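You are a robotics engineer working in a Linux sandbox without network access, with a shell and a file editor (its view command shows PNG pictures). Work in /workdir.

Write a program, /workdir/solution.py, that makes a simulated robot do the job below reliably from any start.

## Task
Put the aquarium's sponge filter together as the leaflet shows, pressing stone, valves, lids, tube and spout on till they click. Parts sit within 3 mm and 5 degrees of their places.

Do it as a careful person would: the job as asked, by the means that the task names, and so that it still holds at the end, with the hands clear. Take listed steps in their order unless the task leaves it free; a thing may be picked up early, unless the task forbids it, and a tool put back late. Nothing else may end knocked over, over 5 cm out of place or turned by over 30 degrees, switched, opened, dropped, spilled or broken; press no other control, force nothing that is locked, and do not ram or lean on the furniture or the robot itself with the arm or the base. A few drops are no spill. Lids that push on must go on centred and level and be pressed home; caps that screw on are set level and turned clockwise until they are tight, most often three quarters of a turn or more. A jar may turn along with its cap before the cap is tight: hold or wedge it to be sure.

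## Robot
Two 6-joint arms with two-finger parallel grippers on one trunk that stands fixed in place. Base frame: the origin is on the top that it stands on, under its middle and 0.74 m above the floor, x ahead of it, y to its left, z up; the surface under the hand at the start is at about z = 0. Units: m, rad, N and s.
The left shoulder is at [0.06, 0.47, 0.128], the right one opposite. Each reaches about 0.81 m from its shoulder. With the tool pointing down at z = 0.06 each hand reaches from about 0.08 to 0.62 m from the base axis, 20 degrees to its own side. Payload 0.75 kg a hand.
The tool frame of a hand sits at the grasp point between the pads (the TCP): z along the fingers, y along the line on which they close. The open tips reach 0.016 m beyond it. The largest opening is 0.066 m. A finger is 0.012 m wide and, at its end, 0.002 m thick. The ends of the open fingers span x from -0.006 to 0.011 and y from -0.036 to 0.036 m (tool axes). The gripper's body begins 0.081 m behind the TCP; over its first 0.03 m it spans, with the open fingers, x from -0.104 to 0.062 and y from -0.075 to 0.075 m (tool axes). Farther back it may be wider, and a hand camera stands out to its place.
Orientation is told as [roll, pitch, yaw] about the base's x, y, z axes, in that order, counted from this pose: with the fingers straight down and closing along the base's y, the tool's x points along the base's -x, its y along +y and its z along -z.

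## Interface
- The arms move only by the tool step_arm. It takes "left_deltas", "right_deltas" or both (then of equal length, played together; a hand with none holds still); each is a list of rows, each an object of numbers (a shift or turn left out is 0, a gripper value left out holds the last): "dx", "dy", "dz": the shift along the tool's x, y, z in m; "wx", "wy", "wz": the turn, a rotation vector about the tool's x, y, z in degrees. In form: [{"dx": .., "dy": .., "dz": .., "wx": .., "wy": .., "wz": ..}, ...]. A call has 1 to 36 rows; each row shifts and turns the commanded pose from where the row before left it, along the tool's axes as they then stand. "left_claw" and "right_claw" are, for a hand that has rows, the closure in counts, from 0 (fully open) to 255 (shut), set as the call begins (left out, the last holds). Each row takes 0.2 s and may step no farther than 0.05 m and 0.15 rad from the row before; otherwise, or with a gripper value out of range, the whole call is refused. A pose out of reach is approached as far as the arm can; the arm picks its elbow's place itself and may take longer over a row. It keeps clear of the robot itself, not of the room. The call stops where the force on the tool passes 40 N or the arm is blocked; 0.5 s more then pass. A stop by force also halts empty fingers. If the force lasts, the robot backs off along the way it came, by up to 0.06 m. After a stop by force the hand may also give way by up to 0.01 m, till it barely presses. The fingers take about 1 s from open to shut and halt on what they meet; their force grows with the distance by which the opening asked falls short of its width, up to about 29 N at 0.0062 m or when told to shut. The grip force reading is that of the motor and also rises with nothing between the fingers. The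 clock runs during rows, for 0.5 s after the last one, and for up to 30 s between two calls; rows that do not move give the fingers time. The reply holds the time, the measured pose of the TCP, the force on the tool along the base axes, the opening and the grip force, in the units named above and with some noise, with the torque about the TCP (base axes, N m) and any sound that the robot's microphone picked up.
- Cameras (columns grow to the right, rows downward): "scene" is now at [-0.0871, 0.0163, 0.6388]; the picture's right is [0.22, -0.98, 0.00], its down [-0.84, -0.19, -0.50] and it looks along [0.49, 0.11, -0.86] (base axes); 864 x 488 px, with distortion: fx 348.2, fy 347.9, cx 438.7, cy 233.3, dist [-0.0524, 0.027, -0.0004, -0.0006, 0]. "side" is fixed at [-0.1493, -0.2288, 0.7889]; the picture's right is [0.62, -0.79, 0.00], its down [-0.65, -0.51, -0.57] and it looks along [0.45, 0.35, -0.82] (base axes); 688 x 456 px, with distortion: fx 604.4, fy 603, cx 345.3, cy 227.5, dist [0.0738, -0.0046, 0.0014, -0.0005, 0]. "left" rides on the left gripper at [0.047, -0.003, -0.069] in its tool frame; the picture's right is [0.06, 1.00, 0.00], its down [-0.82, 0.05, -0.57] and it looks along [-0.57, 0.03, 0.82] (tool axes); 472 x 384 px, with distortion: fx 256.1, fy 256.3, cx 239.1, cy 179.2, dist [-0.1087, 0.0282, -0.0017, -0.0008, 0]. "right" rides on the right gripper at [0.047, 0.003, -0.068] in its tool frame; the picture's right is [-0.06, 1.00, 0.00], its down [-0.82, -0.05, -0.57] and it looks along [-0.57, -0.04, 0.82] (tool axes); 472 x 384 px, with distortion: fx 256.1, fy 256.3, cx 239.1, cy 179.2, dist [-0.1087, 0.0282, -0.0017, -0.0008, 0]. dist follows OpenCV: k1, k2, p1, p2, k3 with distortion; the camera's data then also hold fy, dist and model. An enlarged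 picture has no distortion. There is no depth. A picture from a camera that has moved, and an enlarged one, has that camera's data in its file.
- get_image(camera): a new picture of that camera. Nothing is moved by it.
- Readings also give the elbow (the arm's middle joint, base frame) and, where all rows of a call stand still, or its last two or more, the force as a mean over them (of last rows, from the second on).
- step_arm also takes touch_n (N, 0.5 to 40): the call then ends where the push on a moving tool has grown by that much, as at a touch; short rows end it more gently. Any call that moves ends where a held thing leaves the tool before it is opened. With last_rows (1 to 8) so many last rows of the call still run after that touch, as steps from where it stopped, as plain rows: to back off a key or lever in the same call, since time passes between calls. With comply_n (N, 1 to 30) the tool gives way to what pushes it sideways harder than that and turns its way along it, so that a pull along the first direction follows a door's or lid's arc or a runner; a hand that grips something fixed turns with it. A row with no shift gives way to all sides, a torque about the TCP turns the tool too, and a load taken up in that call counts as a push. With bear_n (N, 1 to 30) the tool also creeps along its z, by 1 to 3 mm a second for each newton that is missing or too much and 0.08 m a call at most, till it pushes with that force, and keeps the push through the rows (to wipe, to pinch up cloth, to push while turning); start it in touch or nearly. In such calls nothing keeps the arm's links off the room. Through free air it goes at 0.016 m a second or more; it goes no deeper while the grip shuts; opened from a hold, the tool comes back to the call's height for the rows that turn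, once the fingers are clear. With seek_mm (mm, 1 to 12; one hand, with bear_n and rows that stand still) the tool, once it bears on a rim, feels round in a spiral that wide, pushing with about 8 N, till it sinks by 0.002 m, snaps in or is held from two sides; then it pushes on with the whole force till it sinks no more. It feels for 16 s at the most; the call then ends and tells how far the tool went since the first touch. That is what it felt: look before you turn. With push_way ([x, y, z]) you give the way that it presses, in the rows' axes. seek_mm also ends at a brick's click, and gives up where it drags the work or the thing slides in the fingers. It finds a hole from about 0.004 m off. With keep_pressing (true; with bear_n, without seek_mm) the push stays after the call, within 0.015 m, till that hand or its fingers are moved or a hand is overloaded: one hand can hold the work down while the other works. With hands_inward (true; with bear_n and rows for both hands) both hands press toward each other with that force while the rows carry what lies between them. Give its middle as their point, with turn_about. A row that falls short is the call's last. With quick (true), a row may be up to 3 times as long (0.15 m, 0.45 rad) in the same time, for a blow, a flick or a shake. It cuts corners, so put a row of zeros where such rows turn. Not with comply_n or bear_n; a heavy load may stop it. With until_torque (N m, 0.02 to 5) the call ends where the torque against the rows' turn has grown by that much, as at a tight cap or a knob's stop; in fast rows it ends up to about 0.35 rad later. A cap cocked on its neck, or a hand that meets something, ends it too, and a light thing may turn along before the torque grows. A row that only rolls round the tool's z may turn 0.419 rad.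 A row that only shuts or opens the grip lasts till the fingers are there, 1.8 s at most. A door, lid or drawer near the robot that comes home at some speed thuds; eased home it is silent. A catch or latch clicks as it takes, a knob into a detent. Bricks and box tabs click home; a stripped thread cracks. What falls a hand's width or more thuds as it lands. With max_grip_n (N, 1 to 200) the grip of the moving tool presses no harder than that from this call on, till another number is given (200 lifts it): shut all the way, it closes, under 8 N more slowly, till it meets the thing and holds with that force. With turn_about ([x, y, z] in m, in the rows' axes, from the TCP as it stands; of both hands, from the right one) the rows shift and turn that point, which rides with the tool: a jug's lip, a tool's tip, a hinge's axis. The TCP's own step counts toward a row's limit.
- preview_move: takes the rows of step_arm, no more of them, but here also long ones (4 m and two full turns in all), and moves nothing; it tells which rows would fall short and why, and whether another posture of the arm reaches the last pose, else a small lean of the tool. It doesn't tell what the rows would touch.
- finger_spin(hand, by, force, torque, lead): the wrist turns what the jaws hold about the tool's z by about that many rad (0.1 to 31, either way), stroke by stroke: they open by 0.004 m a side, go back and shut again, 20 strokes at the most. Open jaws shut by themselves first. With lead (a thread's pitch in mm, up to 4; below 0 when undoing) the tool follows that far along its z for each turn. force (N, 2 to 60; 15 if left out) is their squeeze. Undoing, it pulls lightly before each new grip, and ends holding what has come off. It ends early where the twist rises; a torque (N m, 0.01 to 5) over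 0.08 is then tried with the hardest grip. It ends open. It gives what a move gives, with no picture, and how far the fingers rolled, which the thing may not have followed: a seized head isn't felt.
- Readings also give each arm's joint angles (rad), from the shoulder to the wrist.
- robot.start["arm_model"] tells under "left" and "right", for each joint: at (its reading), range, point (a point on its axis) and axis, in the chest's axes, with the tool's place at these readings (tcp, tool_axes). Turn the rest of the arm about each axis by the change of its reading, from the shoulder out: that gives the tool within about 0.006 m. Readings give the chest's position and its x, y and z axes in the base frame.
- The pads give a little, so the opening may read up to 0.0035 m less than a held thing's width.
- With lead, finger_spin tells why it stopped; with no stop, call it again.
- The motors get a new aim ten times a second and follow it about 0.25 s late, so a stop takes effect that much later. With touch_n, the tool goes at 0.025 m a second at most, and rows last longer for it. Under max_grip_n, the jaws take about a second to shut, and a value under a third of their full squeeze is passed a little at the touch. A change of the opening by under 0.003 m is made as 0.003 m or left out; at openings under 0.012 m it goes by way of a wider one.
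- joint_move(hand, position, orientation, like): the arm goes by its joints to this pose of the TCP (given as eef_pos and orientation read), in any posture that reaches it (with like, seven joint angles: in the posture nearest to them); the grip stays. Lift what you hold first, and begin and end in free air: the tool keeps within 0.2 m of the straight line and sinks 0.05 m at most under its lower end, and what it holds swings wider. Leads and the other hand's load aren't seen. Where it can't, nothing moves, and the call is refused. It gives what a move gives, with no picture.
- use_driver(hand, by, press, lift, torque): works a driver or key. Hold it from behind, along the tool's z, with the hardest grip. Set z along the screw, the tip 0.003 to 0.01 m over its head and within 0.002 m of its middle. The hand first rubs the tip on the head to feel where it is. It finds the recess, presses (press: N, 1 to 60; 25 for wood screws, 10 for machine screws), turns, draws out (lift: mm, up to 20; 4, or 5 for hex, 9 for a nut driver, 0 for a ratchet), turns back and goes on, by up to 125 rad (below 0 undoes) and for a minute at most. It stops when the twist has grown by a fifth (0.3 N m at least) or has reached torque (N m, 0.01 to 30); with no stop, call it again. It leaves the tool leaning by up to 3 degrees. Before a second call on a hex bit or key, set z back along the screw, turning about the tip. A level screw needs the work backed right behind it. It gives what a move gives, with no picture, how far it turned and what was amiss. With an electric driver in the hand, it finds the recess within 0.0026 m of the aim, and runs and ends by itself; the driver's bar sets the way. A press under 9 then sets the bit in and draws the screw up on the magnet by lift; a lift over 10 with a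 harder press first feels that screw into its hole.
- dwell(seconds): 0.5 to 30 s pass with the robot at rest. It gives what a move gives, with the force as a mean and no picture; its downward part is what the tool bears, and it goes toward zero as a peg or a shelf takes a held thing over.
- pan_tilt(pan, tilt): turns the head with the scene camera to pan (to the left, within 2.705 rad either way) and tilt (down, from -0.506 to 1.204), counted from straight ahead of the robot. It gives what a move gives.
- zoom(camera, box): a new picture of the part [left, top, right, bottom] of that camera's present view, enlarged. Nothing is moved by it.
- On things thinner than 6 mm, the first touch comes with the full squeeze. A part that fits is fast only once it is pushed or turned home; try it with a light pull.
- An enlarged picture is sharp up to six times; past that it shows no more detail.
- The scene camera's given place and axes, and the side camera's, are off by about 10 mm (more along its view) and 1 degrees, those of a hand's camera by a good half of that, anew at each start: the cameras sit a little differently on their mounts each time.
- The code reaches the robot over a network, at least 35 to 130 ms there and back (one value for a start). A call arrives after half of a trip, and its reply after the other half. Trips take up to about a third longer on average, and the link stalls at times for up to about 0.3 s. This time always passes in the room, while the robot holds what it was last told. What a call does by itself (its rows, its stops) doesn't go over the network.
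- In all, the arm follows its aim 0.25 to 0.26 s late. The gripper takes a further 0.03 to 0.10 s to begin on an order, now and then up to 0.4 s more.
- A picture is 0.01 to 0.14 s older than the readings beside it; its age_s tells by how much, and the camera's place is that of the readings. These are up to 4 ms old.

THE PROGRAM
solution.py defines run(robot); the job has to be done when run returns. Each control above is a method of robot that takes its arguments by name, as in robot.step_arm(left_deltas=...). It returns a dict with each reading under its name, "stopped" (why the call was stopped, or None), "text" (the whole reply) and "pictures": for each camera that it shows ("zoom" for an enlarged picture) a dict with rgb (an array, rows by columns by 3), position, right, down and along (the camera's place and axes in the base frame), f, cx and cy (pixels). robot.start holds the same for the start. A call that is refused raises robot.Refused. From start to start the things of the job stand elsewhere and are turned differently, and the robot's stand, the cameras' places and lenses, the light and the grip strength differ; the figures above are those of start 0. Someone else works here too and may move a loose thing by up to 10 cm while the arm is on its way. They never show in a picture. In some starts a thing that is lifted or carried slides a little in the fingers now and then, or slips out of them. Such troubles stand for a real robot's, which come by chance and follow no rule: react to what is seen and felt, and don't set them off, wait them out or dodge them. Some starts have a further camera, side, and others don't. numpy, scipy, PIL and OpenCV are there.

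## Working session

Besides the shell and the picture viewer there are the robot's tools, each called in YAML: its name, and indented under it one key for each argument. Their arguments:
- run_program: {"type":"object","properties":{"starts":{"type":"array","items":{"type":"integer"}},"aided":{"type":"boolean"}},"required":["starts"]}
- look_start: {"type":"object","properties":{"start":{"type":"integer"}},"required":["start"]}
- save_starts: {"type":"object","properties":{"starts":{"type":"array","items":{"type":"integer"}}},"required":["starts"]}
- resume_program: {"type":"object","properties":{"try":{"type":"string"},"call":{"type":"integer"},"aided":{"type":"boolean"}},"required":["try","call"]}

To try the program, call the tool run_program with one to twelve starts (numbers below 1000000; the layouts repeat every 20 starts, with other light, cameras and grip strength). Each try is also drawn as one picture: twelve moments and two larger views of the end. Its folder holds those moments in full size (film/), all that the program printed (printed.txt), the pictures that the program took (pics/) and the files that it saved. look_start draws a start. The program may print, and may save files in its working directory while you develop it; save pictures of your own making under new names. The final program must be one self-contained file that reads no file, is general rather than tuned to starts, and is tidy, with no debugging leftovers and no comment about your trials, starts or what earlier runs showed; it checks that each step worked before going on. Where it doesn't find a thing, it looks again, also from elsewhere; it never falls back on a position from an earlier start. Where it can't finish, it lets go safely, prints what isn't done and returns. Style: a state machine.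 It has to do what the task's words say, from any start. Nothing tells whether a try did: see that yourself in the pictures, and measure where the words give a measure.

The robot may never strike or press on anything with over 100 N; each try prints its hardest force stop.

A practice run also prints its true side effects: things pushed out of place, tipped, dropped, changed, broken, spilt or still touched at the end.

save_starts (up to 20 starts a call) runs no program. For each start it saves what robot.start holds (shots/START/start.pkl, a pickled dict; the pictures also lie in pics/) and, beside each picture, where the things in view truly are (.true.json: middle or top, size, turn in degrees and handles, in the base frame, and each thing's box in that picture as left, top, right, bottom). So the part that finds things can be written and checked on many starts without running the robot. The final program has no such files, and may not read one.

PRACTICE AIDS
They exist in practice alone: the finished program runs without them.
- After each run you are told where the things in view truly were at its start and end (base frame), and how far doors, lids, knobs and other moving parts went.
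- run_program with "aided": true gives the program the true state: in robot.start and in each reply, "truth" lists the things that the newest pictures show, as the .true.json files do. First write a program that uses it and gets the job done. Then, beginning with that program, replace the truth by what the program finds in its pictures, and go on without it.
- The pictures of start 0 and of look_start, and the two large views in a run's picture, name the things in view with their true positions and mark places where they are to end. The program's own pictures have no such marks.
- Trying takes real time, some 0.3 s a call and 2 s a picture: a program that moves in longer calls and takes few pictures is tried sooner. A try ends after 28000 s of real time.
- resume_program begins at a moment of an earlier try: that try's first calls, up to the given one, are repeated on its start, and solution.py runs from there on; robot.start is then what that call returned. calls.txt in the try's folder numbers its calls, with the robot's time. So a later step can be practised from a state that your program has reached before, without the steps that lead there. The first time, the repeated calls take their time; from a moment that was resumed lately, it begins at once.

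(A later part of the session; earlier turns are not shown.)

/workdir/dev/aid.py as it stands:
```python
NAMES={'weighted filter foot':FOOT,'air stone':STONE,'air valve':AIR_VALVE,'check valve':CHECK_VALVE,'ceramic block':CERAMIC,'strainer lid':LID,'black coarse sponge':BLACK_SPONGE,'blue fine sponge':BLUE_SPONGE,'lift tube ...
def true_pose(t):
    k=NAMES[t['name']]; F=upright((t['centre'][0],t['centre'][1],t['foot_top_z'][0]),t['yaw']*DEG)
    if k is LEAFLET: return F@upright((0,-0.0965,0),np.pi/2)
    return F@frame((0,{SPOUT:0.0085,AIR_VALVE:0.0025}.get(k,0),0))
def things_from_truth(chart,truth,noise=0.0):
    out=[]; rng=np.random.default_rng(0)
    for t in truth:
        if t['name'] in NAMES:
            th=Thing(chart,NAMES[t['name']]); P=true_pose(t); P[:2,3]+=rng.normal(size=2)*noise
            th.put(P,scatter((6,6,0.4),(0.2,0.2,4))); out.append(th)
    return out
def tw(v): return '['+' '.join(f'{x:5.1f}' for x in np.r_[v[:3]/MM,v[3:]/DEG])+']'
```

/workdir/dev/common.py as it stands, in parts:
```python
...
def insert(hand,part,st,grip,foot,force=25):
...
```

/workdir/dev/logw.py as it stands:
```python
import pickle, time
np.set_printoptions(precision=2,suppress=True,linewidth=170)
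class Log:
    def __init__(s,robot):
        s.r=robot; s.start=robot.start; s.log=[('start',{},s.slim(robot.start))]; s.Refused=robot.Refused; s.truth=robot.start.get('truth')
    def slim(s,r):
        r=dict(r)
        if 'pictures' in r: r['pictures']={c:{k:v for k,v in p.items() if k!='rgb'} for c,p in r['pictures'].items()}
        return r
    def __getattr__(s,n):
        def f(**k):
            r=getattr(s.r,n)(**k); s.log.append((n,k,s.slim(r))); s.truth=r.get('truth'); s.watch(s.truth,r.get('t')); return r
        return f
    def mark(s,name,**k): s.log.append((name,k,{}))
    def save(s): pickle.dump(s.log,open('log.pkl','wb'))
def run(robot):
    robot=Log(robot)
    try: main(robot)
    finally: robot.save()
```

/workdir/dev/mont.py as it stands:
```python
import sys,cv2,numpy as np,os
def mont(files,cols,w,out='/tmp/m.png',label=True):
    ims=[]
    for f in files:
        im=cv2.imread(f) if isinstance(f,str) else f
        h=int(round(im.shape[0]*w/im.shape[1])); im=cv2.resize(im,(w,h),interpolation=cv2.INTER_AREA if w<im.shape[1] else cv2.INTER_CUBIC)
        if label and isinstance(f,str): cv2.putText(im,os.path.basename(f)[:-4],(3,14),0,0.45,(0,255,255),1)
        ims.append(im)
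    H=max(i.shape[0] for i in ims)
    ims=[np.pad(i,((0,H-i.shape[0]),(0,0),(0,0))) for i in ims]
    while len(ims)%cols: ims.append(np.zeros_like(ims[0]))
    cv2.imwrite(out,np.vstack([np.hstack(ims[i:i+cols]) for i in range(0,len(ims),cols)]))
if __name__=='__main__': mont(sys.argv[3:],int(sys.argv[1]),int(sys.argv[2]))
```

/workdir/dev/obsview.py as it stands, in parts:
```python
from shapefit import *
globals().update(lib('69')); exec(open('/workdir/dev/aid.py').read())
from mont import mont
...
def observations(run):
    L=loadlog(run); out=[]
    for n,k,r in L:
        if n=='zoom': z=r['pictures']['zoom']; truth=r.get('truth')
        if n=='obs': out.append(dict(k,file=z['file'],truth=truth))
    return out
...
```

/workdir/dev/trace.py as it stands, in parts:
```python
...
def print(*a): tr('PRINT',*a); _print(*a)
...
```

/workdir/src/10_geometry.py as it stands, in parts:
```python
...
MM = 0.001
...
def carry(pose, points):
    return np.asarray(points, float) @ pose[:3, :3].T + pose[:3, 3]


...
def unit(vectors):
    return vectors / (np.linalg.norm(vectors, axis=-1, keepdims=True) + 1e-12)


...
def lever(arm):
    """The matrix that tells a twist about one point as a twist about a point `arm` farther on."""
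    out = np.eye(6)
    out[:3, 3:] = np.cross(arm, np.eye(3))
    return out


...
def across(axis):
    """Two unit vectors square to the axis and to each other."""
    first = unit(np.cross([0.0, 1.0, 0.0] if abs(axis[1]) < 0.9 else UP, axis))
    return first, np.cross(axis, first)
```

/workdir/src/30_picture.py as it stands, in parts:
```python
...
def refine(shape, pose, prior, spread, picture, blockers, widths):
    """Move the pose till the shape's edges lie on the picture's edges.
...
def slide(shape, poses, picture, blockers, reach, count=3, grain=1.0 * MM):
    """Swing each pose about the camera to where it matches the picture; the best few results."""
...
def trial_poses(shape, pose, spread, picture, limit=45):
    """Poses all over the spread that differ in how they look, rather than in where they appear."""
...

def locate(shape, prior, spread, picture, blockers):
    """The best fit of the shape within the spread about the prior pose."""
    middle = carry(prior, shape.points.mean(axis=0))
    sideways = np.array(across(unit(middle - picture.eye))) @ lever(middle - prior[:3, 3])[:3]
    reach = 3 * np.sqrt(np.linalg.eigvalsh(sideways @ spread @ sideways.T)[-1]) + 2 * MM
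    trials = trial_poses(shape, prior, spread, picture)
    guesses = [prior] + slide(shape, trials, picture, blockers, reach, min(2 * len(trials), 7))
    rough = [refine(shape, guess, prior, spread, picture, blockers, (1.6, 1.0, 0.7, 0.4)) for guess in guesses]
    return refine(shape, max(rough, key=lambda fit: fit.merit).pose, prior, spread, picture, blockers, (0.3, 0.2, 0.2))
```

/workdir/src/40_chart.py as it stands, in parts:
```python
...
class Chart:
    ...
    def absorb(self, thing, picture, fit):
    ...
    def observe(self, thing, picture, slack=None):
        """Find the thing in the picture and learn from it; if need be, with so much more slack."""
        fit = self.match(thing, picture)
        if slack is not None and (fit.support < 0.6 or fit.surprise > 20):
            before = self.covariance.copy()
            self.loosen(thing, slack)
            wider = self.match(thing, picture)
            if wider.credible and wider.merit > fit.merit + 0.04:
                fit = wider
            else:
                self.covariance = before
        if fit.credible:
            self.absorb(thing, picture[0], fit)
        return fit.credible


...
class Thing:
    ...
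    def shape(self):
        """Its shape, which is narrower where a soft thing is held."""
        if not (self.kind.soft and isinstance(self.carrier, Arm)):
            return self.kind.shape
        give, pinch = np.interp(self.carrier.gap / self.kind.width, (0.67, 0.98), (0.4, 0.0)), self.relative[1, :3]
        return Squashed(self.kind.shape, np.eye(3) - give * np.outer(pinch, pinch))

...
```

```bash
cd /workdir; python3 - <<'E'
import sys; sys.path.insert(0,'/workdir/dev'); from sub import sub
sub('src/40_chart.py','self.absorb(thing, picture[0], fit)','self.absorb(thing, picture, fit)')
E
python3 dev/build.py 99 dev/logw.py dev/aid.py dev/trace.py; cat dev/obsview.py; cd dev; time python3 bench.py slip 80 x
```

```text
from shapefit import *
globals().update(lib('69')); exec(open('/workdir/dev/aid.py').read())
from mont import mont
KINDS={k.name:k for k in NAMES.values()}; KINDS.update({'rinsing tray':TRAY,'small parts tray':TRAY})
def observations(run):
    L=loadlog(run); out=[]
    for n,k,r in L:
        if n=='zoom': z=r['pictures']['zoom']; truth=r.get('truth')
        if n=='obs': out.append(dict(k,file=z['file'],truth=truth))
    return out
def pic_of(o):
    p=Picture(loadpic(o['file'])); p.pose=o['camera']; return p
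def fingers_of(o): return [(finger_shape(o['gap']),o['camera']@inverse(o['mount']),0.8*MM)] if o.get('mount') is not None else []
if __name__=='__main__':
    O=observations(sys.argv[1])
    if len(sys.argv)==2: print(' '.join(f"{i}:{o['kind'][:3]}{o['kind'].split()[-1][:1]}" for i,o in enumerate(O)))
    else:
        ims=[]
        for i in map(int,sys.argv[4:]):
            o=O[i]; p=pic_of(o); im=draw(p,[(KINDS[o['kind']].shape,o['pose'])],fingers_of(o)); cv2.putText(im,str(i),(5,25),0,0.8,(0,255,255),2); ims.append(im)
        mont(ims,int(sys.argv[2]),int(sys.argv[3]))
spout          0.93 | new 0.69 err 2.5
spout          0.82 | new 0.48 err 9.2
lift tube      0.84 | new 0.65 err 2.9
lift tube      0.66 | new 0.39 err 28.4
strainer lid   0.74 | new 0.48 err 4.3
air stone      0.83 | new 0.67 err 5.2
strainer lid   0.76 | new 0.59 err 5.8
spout          0.75 | new 0.53 err 5.6
strainer lid   0.68 | new 0.53 err 2.8
strainer lid   0.65 | new 0.59 err 1.4
new found 70 of 80 wrong but credible 9 time 0.47
real	0m39.729s
user	0m39.021s
sys	0m0.563s
```

```bash
cd /workdir; python3 - <<'E'
import sys; sys.path.insert(0,'/workdir/dev'); from sub import sub
s=open('src/30_picture.py').read()
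i=s.index('def locate(')
s=s[:i]+'''def candidates(shape, pose, spread, picture, blockers, count):
    """Poses within the spread that roughly match the picture."""
    middle = carry(pose, shape.points.mean(axis=0))
    sideways = np.array(across(unit(middle - picture.eye))) @ lever(middle - pose[:3, 3])[:3]
    reach = 3 * np.sqrt(np.linalg.eigvalsh(sideways @ spread @ sideways.T)[-1]) + 2 * MM
    trials = trial_poses(shape, pose, spread, picture, 6 * count)
    return slide(shape, trials, picture, blockers, reach, min(2 * len(trials), count))


def locate(shape, prior, spread, picture, blockers):
    """The best fit of the shape within the spread about the prior pose. While the fit is poor,
    the search goes on round the best pose so far."""
    def polish(guesses, widths):
        fits = (refine(shape, guess, prior, spread, picture, blockers, widths) for guess in guesses)
        return max(fits, key=lambda fit: fit.merit)

    pose = prior
    for share, count in ((1.0, 7), (0.4, 12), (0.15, 12)):
        guesses = [pose] + candidates(shape, pose, share ** 2 * spread, picture, blockers, count)
        fit = polish([pose, polish(guesses, (1.6, 1.0, 0.7, 0.4)).pose], (0.3, 0.2, 0.2))
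        pose = fit.pose
        if fit.support > 0.72:
            break
    return fit
'''
open('src/30_picture.py','w').write(s)
E
cd dev; (time python3 bench.py slip 80 x) > /tmp/b1.txt 2>&1 & (time python3 bench.py first 60 x) > /tmp/b2.txt 2>&1; wait; cat /tmp/b1.txt /tmp/b2.txt
```

```text
spout          0.82 | new 0.49 err 9.3
lift tube      0.66 | new 0.38 err 28.5
air stone      0.83 | new 0.67 err 5.2
new found 77 of 80 wrong but credible 2 time 0.51

real	0m43.195s
user	0m42.260s
sys	0m0.667s
lift tube      0.77 | new 0.67 err 10.7
new found 48 of 49 wrong but credible 1 time 0.48

real	0m25.091s
user	0m24.498s
sys	0m0.279s
```

```bash
cd /workdir; ls runs | tail -8; awk '/== choose lift tube/{f=1} f' runs/017_start47/trace.txt | cut -c1-170 | head -130
```

```text
016_start44
016_start45
016_start46
016_start47
017_start44
017_start46
017_start47
017_start48
== choose lift tube t=948 call=704
   plan left take -75/0 (-1.3) leave 15 (-0.2) spot None
== fetch lift tube t=948 call=704
   travel -> None (2) tip [240.12 -18.2  164.38] F [ 0.9 -0.8  3.5] gap 60.5  
   spread -> None (1) tip [239.44 -16.08 161.06] F [-5.9 15.  -4.9] gap 47.4  
     obs259 lift tube      n=263 sup=0.61 tint=1.00 sur= 0.5 d=[ -0.2   0.3   0.7  -0.1   0.0  -0.1] ok=True
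   travel -> None (1) tip [240.19 -19.29 142.49] F [  6.5 -21.6   4.7] gap 47.4  
     obs260 lift tube      n=263 sup=0.67 tint=1.00 sur= 0.7 d=[ -0.3  -0.2  -0.4  -0.0   0.2   0.2] ok=True
   settle -> True (1) tip [240.13 -18.69 146.7 ] F [ 0.7 -2.2 -4.2] gap 47.4  
     obs261 lift tube      n=263 sup=0.70 tint=1.00 sur= 0.2 d=[  0.0  -0.0  -0.3   0.0   0.1   0.1] ok=True
   settle -> True (5) tip [241.02 -18.31 100.56] F [-2.6  8.5 -3.6] gap 47.4  
     obs262 lift tube      n=246 sup=0.68 tint=0.98 sur= 7.8 d=[  0.7  -1.1   2.2  -0.1  -0.2   0.0] ok=True
   pick -> None (17) at [ 27.07 152.11   1.39] tilt 0.2 T(242,-20,b28,tilt0,yaw-91) F [-4.5 13.9 -5.5] gap 23.8  
== thread lift tube t=980 call=721
   travel -> None (1) at [  3.28  -0.99 113.82] tilt 0.9 T(218,135,b140,tilt1,yaw-2) F [  4.8 -11.    4.7] gap 23.8  
     obs263 foot           n=232 sup=0.70 tint=0.74 sur= 0.5 d=[ -1.2  -1.0  -0.1  -0.2   0.2   0.1] ok=True
     obs264 lift tube      n=244 sup=0.66 tint=0.98 sur= 0.3 d=[  0.0   0.0   0.2   0.0  -0.1  -0.0] ok=True
   regard -> None (2) at [  2.49  -1.35 113.91] tilt 0.7 T(218,135,b140,tilt1,yaw-2) F [  4.8 -11.    4.7] gap 23.8  
     obs265 foot           n=186 sup=0.68 tint=0.68 sur= 0.3 d=[ -0.5  -0.3   0.0   0.0   0.1   0.0] ok=True
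     obs266 lift tube      n=245 sup=0.69 tint=0.97 sur= 0.0 d=[ -0.1  -0.0   0.1  -0.0   0.0  -0.0] ok=True
   regard -> None (2) at [ 0.54 -1.63 38.76] tilt 1.0 T(219,136,b65,tilt1,yaw-1) F [ 0.6 -1.6  4.4] gap 23.8  
   settle -> True (3) at [-0.33  0.23 33.86] tilt 0.2 T(221,133,b60,tilt0,yaw-1) F [-1.4  4.7 -2.8] gap 23.8  
     obs267 foot           n=204 sup=0.64 tint=0.75 sur= 0.2 d=[ -0.0   0.0  -0.3  -0.1   0.1  -0.0] ok=True
     obs268 lift tube      n=244 sup=0.20 tint=0.94 sur= 3.8 d=[ -0.2   0.1   0.0  -0.2   0.1   0.0] ok=True
     obs268 lift tube      n=248 sup=0.75 tint=0.97 sur=17.3 d=[ -5.9   6.0   1.1   3.4   3.4  -3.2] ok=True
   regard -> None (2) at [-0.83  3.04 29.72] tilt 2.4 T(225,129,b55,tilt3,yaw-2) F [ 4.9 -4.1 20.8] gap 24.3  
   settle -> False (14) at [-0.3   1.64 12.95] tilt 0.6 T(222,132,b57,tilt3,yaw-15) F [-0.9  1.2  0.5] gap 23.4  
   bear(0.5) -> True (1) at [ 0.09  2.53 11.36] tilt 0.6 T(222,131,b56,tilt3,yaw-15) F [ 0.7 -2.   7.9] gap 23.4  
   bear(0.5) -> True (1) at [ 0.09  2.53 11.36] tilt 0.6 T(222,131,b56,tilt3,yaw-15) F [ 1.1 -1.5  9.9] gap 23.4  
   tap -> False (3) at [ 0.09  2.53 11.36] tilt 0.6 T(222,131,b56,tilt3,yaw-15) F [ 1.1 -1.5  9.9] gap 23.4  
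     obs269 foot           n=157 sup=0.71 tint=0.75 sur= 0.1 d=[  0.0  -0.1   0.2   0.0   0.0   0.0] ok=True
     obs270 lift tube      n=238 sup=0.23 tint=0.69 sur= 2.9 d=[  0.0  -0.3   0.4  -0.1  -0.3   0.0] ok=True
     obs270 lift tube      n=222 sup=0.50 tint=0.92 sur= 9.7 d=[  4.7  -2.6   7.9  -1.8  -2.4   1.4] ok=True
   regard -> None (2) at [-3.48  6.32 19.07] tilt 3.5 T(222,131,b56,tilt3,yaw-15) F [ 1.1 -1.5  9.9] gap 23.4  
   settle -> False (14) at [-0.23 -0.05 22.45] tilt 0.5 T(220,134,b60,tilt2,yaw-15) F [-2.   0.5 -1. ] gap 23.4  
   bear(0.5) -> True (1) at [-0.42 -1.03 11.85] tilt 0.3 T(221,134,b49,tilt2,yaw-15) F [ 0.8 -1.3  4.5] gap 23.4  
   bear(0.5) -> True (1) at [-0.9  -0.57  8.95] tilt 0.2 T(221,133,b46,tilt2,yaw-15) F [-0.3 -2.2  4.5] gap 23.4  
   bear(0.5) -> True (1) at [-0.9  -0.66  5.64] tilt 0.3 T(221,133,b43,tilt2,yaw-15) F [-0.4 -1.1  3.9] gap 23.4  
   bear(0.5) -> True (1) at [-0.71 -0.93  2.14] tilt 0.3 T(221,133,b40,tilt2,yaw-15) F [-0.9 -1.1  3.1] gap 23.2  
   tap -> True (5) at [-0.71 -0.93  2.14] tilt 0.3 T(221,133,b40,tilt2,yaw-15) F [-0.9 -1.1  3.1] gap 23.2  
== press lift tube t=1040 call=772
   bear(0.5) -> True (1) at [-0.82 -1.82 -1.07] tilt 0.3 T(221,134,b36,tilt2,yaw-15) F [-0.2 -2.8  3.7] gap 23.2  
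   bear(0.5) -> True (1) at [-1.09 -1.1  -2.17] tilt 0.2 T(221,134,b35,tilt2,yaw-15) F [-0.1 -2.2  8.6] gap 23.2  
   bear(0.5) -> True (1) at [-1.37 -0.79 -2.27] tilt 0.1 T(221,134,b35,tilt2,yaw-15) F [ 0.1 -4.5 10.4] gap 23.4  
   bear(0.5) -> True (1) at [-1.46 -0.84 -2.37] tilt 0.2 T(221,134,b35,tilt2,yaw-15) F [ 0.5 -3.1 10.2] gap 23.4  
   bear(4) -> True (1) at [-1.46 -0.83 -2.47] tilt 0.2 T(221,134,b35,tilt2,yaw-15) F [ 2.  -7.9  9.1] gap 23.4  
   bear(8) -> True (1) at [-1.58 -0.9  -2.47] tilt 0.2 T(221,134,b35,tilt2,yaw-15) F [0.  0.2 9.8] gap 23.4  
   bear(12) -> True (1) at [-2.92 -1.11 -2.39] tilt 0.3 T(222,134,b35,tilt3,yaw-15) F [ 2.4 -3.3 15.6] gap 23.4  
   bear(16) -> True (1) at [-3.66 -1.46 -2.8 ] tilt 0.4 T(223,135,b34,tilt3,yaw-15) F [ 3.3 -3.7 16.9] gap 23.2  
   bear(20) -> True (1) at [-4.9  -1.61 -3.  ] tilt 0.4 T(223,135,b34,tilt4,yaw-15) F [ 4.7 -4.5 21.1] gap 23.2  
   bear(24) -> True (1) at [ -4.43  -6.46 -12.48] tilt 1.3 T(223,138,b26,tilt4,yaw-15) F [ 2.4 -4.  14.1] gap 23.4  
== release lift tube t=1052 call=782
   bear(0) -> True (1) at [ -4.34  -6.18 -11.88] tilt 1.3 T(223,138,b27,tilt4,yaw-15) F [-0.4  0.1  0.1] gap 23.4  
   spread -> None (1) at [ -5.62  -6.77 -11.39] tilt 1.5 T(220,133,b27,tilt0,yaw-15) F [ 0.5 -1.2 -0.2] gap 33.4  
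== check lift tube t=1057 call=785
     obs271 foot           n=209 sup=0.68 tint=0.81 sur= 0.1 d=[  0.1   0.2   0.1   0.0   0.0  -0.0] ok=True
     obs272 lift tube      n=256 sup=0.74 tint=0.97 sur= 1.2 d=[  0.1  -0.2   1.5  -0.2  -0.5  -0.0] ok=True
== push lift tube t=1057 call=787
   settle -> True (3) tip [219.15 133.85 175.04] F [ 1.4 -0.6 -3.8] gap 33.4  
   settle -> True (1) tip [219.45 133.35 170.44] F [-1.9  4.1 -0.2] gap 33.4  
   bear(0.5) -> True (1) tip [219.91 133.12 166.02] F [ 2.5 -6.8  3.3] gap 0.0  
   bear(0.5) -> True (1) tip [220.05 132.73 163.32] F [ 2.5 -2.5  4.3] gap 0.0  
   bear(0.5) -> True (1) tip [220.42 132.38 160.7 ] F [ 1.8 -1.   5.3] gap 0.0  
   bear(0.5) -> True (1) tip [220.02 132.77 158.8 ] F [ 1.  -2.5  4.8] gap 0.0  
   bear(0.5) -> True (1) tip [220.14 132.76 156.49] F [ 1.1 -0.8  4.4] gap 0.0  
   bear(0) -> True (1) tip [220.87 133.31 155.97] F [-1.1 -0.1  0.5] gap 0.0  
   spread -> None (1) tip [219.25 133.43 175.59] F [ 2.4 -1.9 -3.4] gap 33.9  
== check lift tube t=1077 call=801
     obs273 foot           n=218 sup=0.69 tint=0.78 sur= 0.3 d=[ -0.0  -0.3  -0.2  -0.0  -0.0   0.0] ok=True
     obs274 lift tube      n=263 sup=0.74 tint=0.96 sur= 0.9 d=[  0.3  -0.2   1.3   0.1  -0.3   0.0] ok=True
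== push lift tube t=1077 call=803
   settle -> True (1) tip [221.08 132.64 174.06] F [-5.  10.8 -4.7] gap 33.9  
   settle -> True (1) tip [220.48 132.13 171.59] F [-0.7  2.   1.2] gap 33.9  
   bear(0.5) -> True (1) tip [220.31 130.85 167.39] F [ 1.4 -4.8  4.1] gap 0.2  
   bear(0.5) -> True (1) tip [220.22 130.74 165.99] F [ 1.6 -4.2  3.6] gap 0.2  
   bear(0.5) -> True (1) tip [220.32 131.33 163.79] F [ 2.  -3.7  3.1] gap 0.2  
   bear(0.5) -> True (1) tip [220.13 131.32 162.39] F [ 1.7 -4.6  4. ] gap 0.2  
   bear(0.5) -> True (1) tip [220.45 131.08 160.28] F [ 1.2 -2.5  3.4] gap 0.2  
   bear(0.5) -> True (1) tip [220.26 131.27 159.38] F [ 1.1 -3.3  4.1] gap 0.2  
   bear(0.5) -> True (1) tip [220.06 131.76 157.68] F [ 1.1 -2.4  3.2] gap 0.2  
   bear(0) -> True (1) tip [220.7  132.21 157.56] F [ 1.9 -0.2 -1.9] gap 0.2  
   spread -> None (1) tip [219.46 132.84 177.39] F [-1.1  2.4 -5.5] gap 34.2  
== check lift tube t=1097 call=817
     obs275 foot           n=220 sup=0.69 tint=0.75 sur= 0.2 d=[  0.1   0.0  -0.3  -0.0  -0.0   0.0] ok=True
     obs276 lift tube      n=263 sup=0.74 tint=0.96 sur= 0.8 d=[  0.4  -0.0   1.2   0.1  -0.2   0.0] ok=True
== survey spout t=1097 call=819
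   travel -> None (2) tip [256.59 658.51 260.32] F [-3.6 -5.4 -6.6] gap 34.2  
     obs277 foot           n=232 sup=0.89 tint=0.78 sur= 0.7 d=[ -0.6  -0.1   1.2  -0.0   0.0  -0.0] ok=True
     obs278 leaflet        n=186 sup=0.79 tint=0.91 sur= 0.0 d=[ -0.0   0.1  -1.2  -0.0  -0.1   0.0] ok=True
     obs279 tray           n=306 sup=0.84 tint=1.00 sur= 0.1 d=[  0.2  -0.1  -0.5   0.1  -0.1   0.0] ok=True
     obs280 tray           n=340 sup=0.82 tint=1.00 sur= 0.5 d=[ -0.6  -0.2   1.5  -0.1  -0.4  -0.1] ok=True
     obs281 spout          n=164 sup=0.78 tint=0.81 sur= 0.4 d=[  0.1  -0.1  -0.2   0.0   0.0   0.0] ok=True
== choose spout t=1107 call=831
   plan right take -0/0 (-0.2) leave 0 (-0.2) spot [140. -40.   0.]
== fetch spout t=1107 call=831
   travel -> None (2) tip [ 237.85 -101.15  164.88] F [0.2 1.  4.3] gap 60.2  
   spread -> None (1) tip [ 237.95 -101.25  163.99] F [-0.7  1.1  3.5] gap 53.1  
     obs282 spout          n=155 sup=0.84 tint=0.77 sur= 1.5 d=[  0.5   0.3  -0.5   0.6  -0.1  -0.2] ok=True
   travel -> None (1) tip [ 238.03 -101.06   56.33] F [0.5 1.3 3.2] gap 53.1  
     obs283 spout          n=114 sup=0.82 tint=0.72 sur= 0.9 d=[  0.3   0.6   0.1   0.0   0.0  -0.5] ok=True
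   settle -> True (1) tip [238.83 -98.25  59.09] F [-2.6 -4.7 -3.2] gap 53.1  
     obs284 spout          n= 88 sup=0.89 tint=0.61 sur= 1.0 d=[ -0.4   0.0   0.4   0.0   0.3   0.2] ok=True
   settle -> True (4) tip [ 239.84 -100.35    9.95] F [ 3.3  7.7 -4.3] gap 53.1  
     obs285 spout          n= 90 sup=0.83 tint=0.66 sur=10.9 d=[  0.8  -0.0  -0.9   0.1  -3.1   0.6] ok=True
   pick -> None (16) tip [ 239.45 -102.29   32.12] F [ 0.7  0.2 -6.3] gap 29.3  
== relay spout t=1138 call=847
   travel -> None (1) tip [139.7  -42.06  26.49] F [-0.4 -5.7  1.5] gap 29.3  
     obs286 spout          n= 90 sup=0.79 tint=0.53 sur= 0.7 d=[  0.2   0.0  -0.1   0.0  -0.3  -0.0] ok=True
   settle -> True (1) tip [139.93 -40.71  18.75] F [-0.3  0.8  3.3] gap 29.3  
   bear(0.5) -> True (1) tip [139.75 -40.38  10.88] F [-0.2  0.9  4.2] gap 29.3  
   bear(0.5) -> True (1) tip [139.87 -40.     7.68] F [0.8 0.9 6.4] gap 29.3  
   bear(0.5) -> True (1) tip [139.55 -39.28   7.6 ] F [-0.2 -3.8 10.7] gap 29.3  
   bear(0.5) -> True (1) tip [139.56 -39.15   7.6 ] F [ 0.  -3.9 11.1] gap 29.3  
   bear(0) -> True (1) tip [139.14 -38.71   7.62] F [0.9 3.3 0.6] gap 29.3  
   spread -> None (1) tip [139.11 -39.46   7.53] F [-1.5 -4.9  0.7] gap 40.3  
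     obs287 spout          n=118 sup=0.83 tint=0.44 sur= 0.3 d=[  1.3   0.2   0.2  -0.2  -0.1  -0.3] ok=True
== survey spout t=1151 call=858
   travel -> None (2) tip [ 325.79 -525.09  258.18] F [-6.2  1.5 -5.6] gap 40.3  
     obs288 foot           n=232 sup=0.90 tint=0.79 sur= 0.7 d=[ -0.6  -0.1   1.1  -0.0   0.0  -0.0] ok=True
     obs289 leaflet        n=186 sup=0.79 tint=0.91 sur= 0.0 d=[ -0.0   0.1  -1.2  -0.0  -0.1  -0.0] ok=True
     obs290 tray           n=306 sup=0.83 tint=1.00 sur= 0.7 d=[  0.2  -1.4  -0.6   0.1  -0.1   0.4] ok=True
     obs291 tray           n=340 sup=0.82 tint=1.00 sur= 0.4 d=[ -0.5  -0.2   1.4  -0.1  -0.3  -0.1] ok=True
     obs292 spout          n=167 sup=0.75 tint=0.53 sur= 0.6 d=[  0.1  -0.9  -0.7   0.0   0.0  -0.2] ok=True
== choose spout t=1162 call=870
   plan left take -1/0 (-0.2) leave -72 (-5.1) spot None
== fetch spout t=1162 call=870
   travel -> None (2) tip [138.88 -40.91 167.43] F [-1.3  3.4  1.1] gap 34.2  
   spread -> None (1) tip [138.68 -40.48 167.43] F [-1.2  5.2 -1.5] gap 52.2  
     obs293 spout          n=162 sup=0.63 tint=0.57 sur= 3.9 d=[ -0.3  -0.2  -3.2  -0.0   0.0  -0.3] ok=True
   travel -> None (1) tip [140.17 -39.91  47.36] F [-0.8 -3.   4.8] gap 52.2  
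```

```bash
cd /workdir/dev; cat > sup.py <<'E'
from obsview import *
import collections
S=collections.defaultdict(list)
for r in sys.argv[1:]:
    for o in observations(r):
        S[o['kind'],'head' if o['side']=='scene' else 'held' if o['held'] else o['state']].append(o['support'])
for k in sorted(S):
    v=np.array(S[k]); print(f'{k[0]:14s} {k[1]:8s} n={len(v):3d}',np.percentile(v,[0,10,50,90]).round(2))
E
python3 sup.py 17_44 17_46 17_47 17_48 | grep -v -E "tray|leaflet"; cd ..; grep -l heard runs/017*/trace.txt | head -1; python3 - <<'E'
import pickle,glob
for f in sorted(glob.glob('/workdir/runs/01[4-7]*/log.pkl')):
    L=pickle.load(open(f,'rb'))
    print(f.split('/')[-2],[(n,[l for l in r['text'].split('\n') if 'heard' in l][0][:40]) for n,k,r in L if r and 'heard' in r.get('text','') and (n!='step_arm' or 'snap' not in r['text'])])
E
```

```text
air stone      check    n=  4 [0.72 0.72 0.74 0.75]
air stone      fetch    n= 12 [0.7  0.72 0.74 0.78]
air stone      head     n=  4 [0.77 0.79 0.82 0.85]
air stone      held     n= 12 [0.73 0.75 0.83 0.88]
air valve      check    n=  4 [0.76 0.76 0.78 0.82]
air valve      fetch    n= 12 [0.68 0.68 0.72 0.75]
air valve      head     n=  8 [0.74 0.75 0.76 0.77]
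air valve      held     n= 13 [0.6  0.61 0.65 0.74]
air valve      thread   n=  8 [0.62 0.62 0.69 0.78]
black sponge   check    n=  4 [0.4  0.42 0.48 0.5 ]
black sponge   fetch    n= 12 [0.47 0.5  0.55 0.67]
black sponge   head     n= 42 [0.78 0.8  0.87 0.91]
black sponge   held     n= 17 [0.45 0.48 0.5  0.56]
blue sponge    check    n=  3 [0.64 0.65 0.66 0.72]
blue sponge    fetch    n= 18 [0.52 0.61 0.75 0.82]
blue sponge    head     n= 61 [0.75 0.79 0.85 0.86]
blue sponge    held     n= 18 [0.46 0.48 0.6  0.76]
blue sponge    relay    n=  3 [0.78 0.79 0.82 0.82]
blue sponge    search   n= 39 [0.73 0.75 0.83 0.85]
ceramic block  check    n=  8 [0.65 0.66 0.67 0.73]
ceramic block  fetch    n= 36 [0.6  0.64 0.71 0.79]
ceramic block  head     n= 40 [0.62 0.63 0.68 0.8 ]
ceramic block  held     n= 32 [0.76 0.78 0.81 0.83]
ceramic block  relay    n=  4 [0.73 0.73 0.75 0.79]
check valve    check    n=  4 [0.85 0.86 0.87 0.88]
check valve    fetch    n= 12 [0.66 0.67 0.82 0.85]
check valve    head     n= 12 [0.73 0.73 0.75 0.78]
check valve    held     n= 12 [0.75 0.8  0.81 0.84]
foot           check    n= 43 [0.53 0.57 0.68 0.79]
foot           head     n= 74 [0.69 0.72 0.76 0.87]
foot           search   n= 39 [0.55 0.57 0.59 0.7 ]
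foot           thread   n=104 [0.51 0.59 0.7  0.85]
lift tube      check    n=  5 [0.74 0.74 0.74 0.82]
lift tube      fetch    n= 12 [0.61 0.64 0.68 0.77]
lift tube      head     n= 65 [0.68 0.7  0.74 0.78]
lift tube      held     n= 15 [0.5  0.66 0.73 0.84]
lift tube      relay    n=  1 [0.77 0.77 0.77 0.77]
lift tube      search   n= 39 [0.49 0.51 0.66 0.71]
lift tube      thread   n=  7 [0.7  0.71 0.83 0.83]
spout          check    n=  3 [0.79 0.8  0.83 0.88]
spout          fetch    n= 18 [0.62 0.69 0.77 0.86]
spout          head     n= 71 [0.7  0.76 0.79 0.81]
spout          held     n= 16 [0.75 0.76 0.82 0.89]
spout          relay    n=  3 [0.69 0.69 0.72 0.81]
spout          search   n= 26 [0.68 0.71 0.77 0.81]
strainer lid   check    n=  8 [0.59 0.65 0.71 0.75]
strainer lid   fetch    n= 40 [0.06 0.56 0.71 0.81]
strainer lid   head     n= 68 [0.09 0.84 0.86 0.89]
strainer lid   held     n= 40 [0.53 0.61 0.69 0.76]
strainer lid   relay    n=  4 [0.7  0.74 0.83 0.87]
strainer lid   thread   n= 22 [0.31 0.36 0.74 0.79]
runs/017_start44/trace.txt
014_start0 []
014_start41 []
015_start0 []
015_start41 []
015_start42 []
015_start43 []
016_start44 []
016_start45 []
016_start46 []
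016_start47 []
017_start44 []
017_start46 []
017_start47 []
017_start48 []
```

```bash
cd /workdir; grep -n "black sponge" runs/017_start48/trace.txt | grep -v "sup=0.[789]" | head -20 | cut -c1-150; cd dev; python3 - <<'E'
from obsview import *
for r in ('17_48','17_47'):
    O=observations(r); print([(i,o['state'],round(o['support'],2)) for i,o in enumerate(O) if o['kind']=='black sponge' and o['side']!='scene'])
E
```

```text
20:   find black sponge True [308.39 323.26   4.02] 31 0.92/0.95 0.91/0.95 0.36/0.87 T(307,326,b4,tilt0,yaw-103)
488:== survey black sponge t=718 call=501
498:== choose black sponge t=728 call=513
500:== fetch black sponge t=728 call=513
503:     obs200 black sponge   n=172 sup=0.55 tint=1.00 sur= 0.5 d=[  0.2  -0.1   0.9  -0.3  -0.1  -0.0] ok=True
504:     obs200 black sponge   n=171 sup=0.55 tint=1.00 sur= 0.4 d=[  0.2  -0.1   0.9  -0.3  -0.1  -0.1] ok=True
506:     obs201 black sponge   n=176 sup=0.55 tint=1.00 sur= 0.3 d=[  0.1  -0.0  -0.7  -0.1   0.0  -0.1] ok=True
507:     obs201 black sponge   n=176 sup=0.55 tint=1.00 sur= 0.3 d=[  0.1  -0.0  -0.6  -0.2   0.1  -0.4] ok=True
509:     obs202 black sponge   n=177 sup=0.59 tint=1.00 sur= 0.2 d=[  0.2  -0.0  -0.2  -0.2   0.0  -0.1] ok=True
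510:     obs202 black sponge   n=177 sup=0.59 tint=0.99 sur= 0.2 d=[  0.2  -0.0  -0.2  -0.2   0.0  -0.4] ok=True
512:     obs203 black sponge   n=175 sup=0.46 tint=1.00 sur= 7.3 d=[ -1.8   1.4  -1.4  -0.1  -0.6   0.0] ok=True
513:     obs203 black sponge   n=176 sup=0.49 tint=1.00 sur= 2.1 d=[ -1.8   1.7  -2.2   0.1  -0.5   2.0] ok=True
515:== thread black sponge t=755 call=526
519:     obs206 black sponge   n=175 sup=0.47 tint=1.00 sur= 2.2 d=[ -0.1  -0.2  -0.1  -0.5  -0.6   0.5] ok=True
520:     obs206 black sponge   n=176 sup=0.50 tint=1.00 sur= 0.5 d=[  0.1  -0.0  -0.7  -0.6  -0.6   2.8] ok=True
524:     obs209 black sponge   n=175 sup=0.46 tint=1.00 sur= 0.9 d=[ -0.1  -0.1  -0.1  -0.2  -0.3   0.4] ok=True
525:     obs209 black sponge   n=176 sup=0.48 tint=1.00 sur= 0.5 d=[  0.1   0.2  -0.5  -0.2  -0.3   2.6] ok=True
530:     obs212 black sponge   n=175 sup=0.44 tint=1.00 sur= 1.4 d=[ -0.3  -0.2   0.1  -0.2   0.0   0.3] ok=True
531:     obs212 black sponge   n=176 sup=0.45 tint=1.00 sur= 0.7 d=[ -0.2   0.1  -0.2  -0.3   0.1   3.1] ok=True
538:== press black sponge t=791 call=556
[(200, 'fetch', np.float64(0.55)), (201, 'fetch', np.float64(0.55)), (202, 'fetch', np.float64(0.59)), (203, 'fetch', np.float64(0.49)), (206, 'thread', np.float64(0.5)), (209, 'thread', np.float64(0.48)), (212, 'thread', np.float64(0.45)), (214, 'check', np.float64(0.4))]
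[(200, 'fetch', np.float64(0.47)), (201, 'fetch', np.float64(0.55)), (202, 'fetch', np.float64(0.68)), (203, 'fetch', np.float64(0.5)), (206, 'thread', np.float64(0.51)), (209, 'thread', np.float64(0.51)), (212, 'thread', np.float64(0.49)), (215, 'thread', np.float64(0.5)), (217, 'check', np.float64(0.5))]
```

```bash
cd /workdir/dev; python3 obsview.py 17_48 3 560 200 202 203 209 212 214
```

```text
(no output)
```

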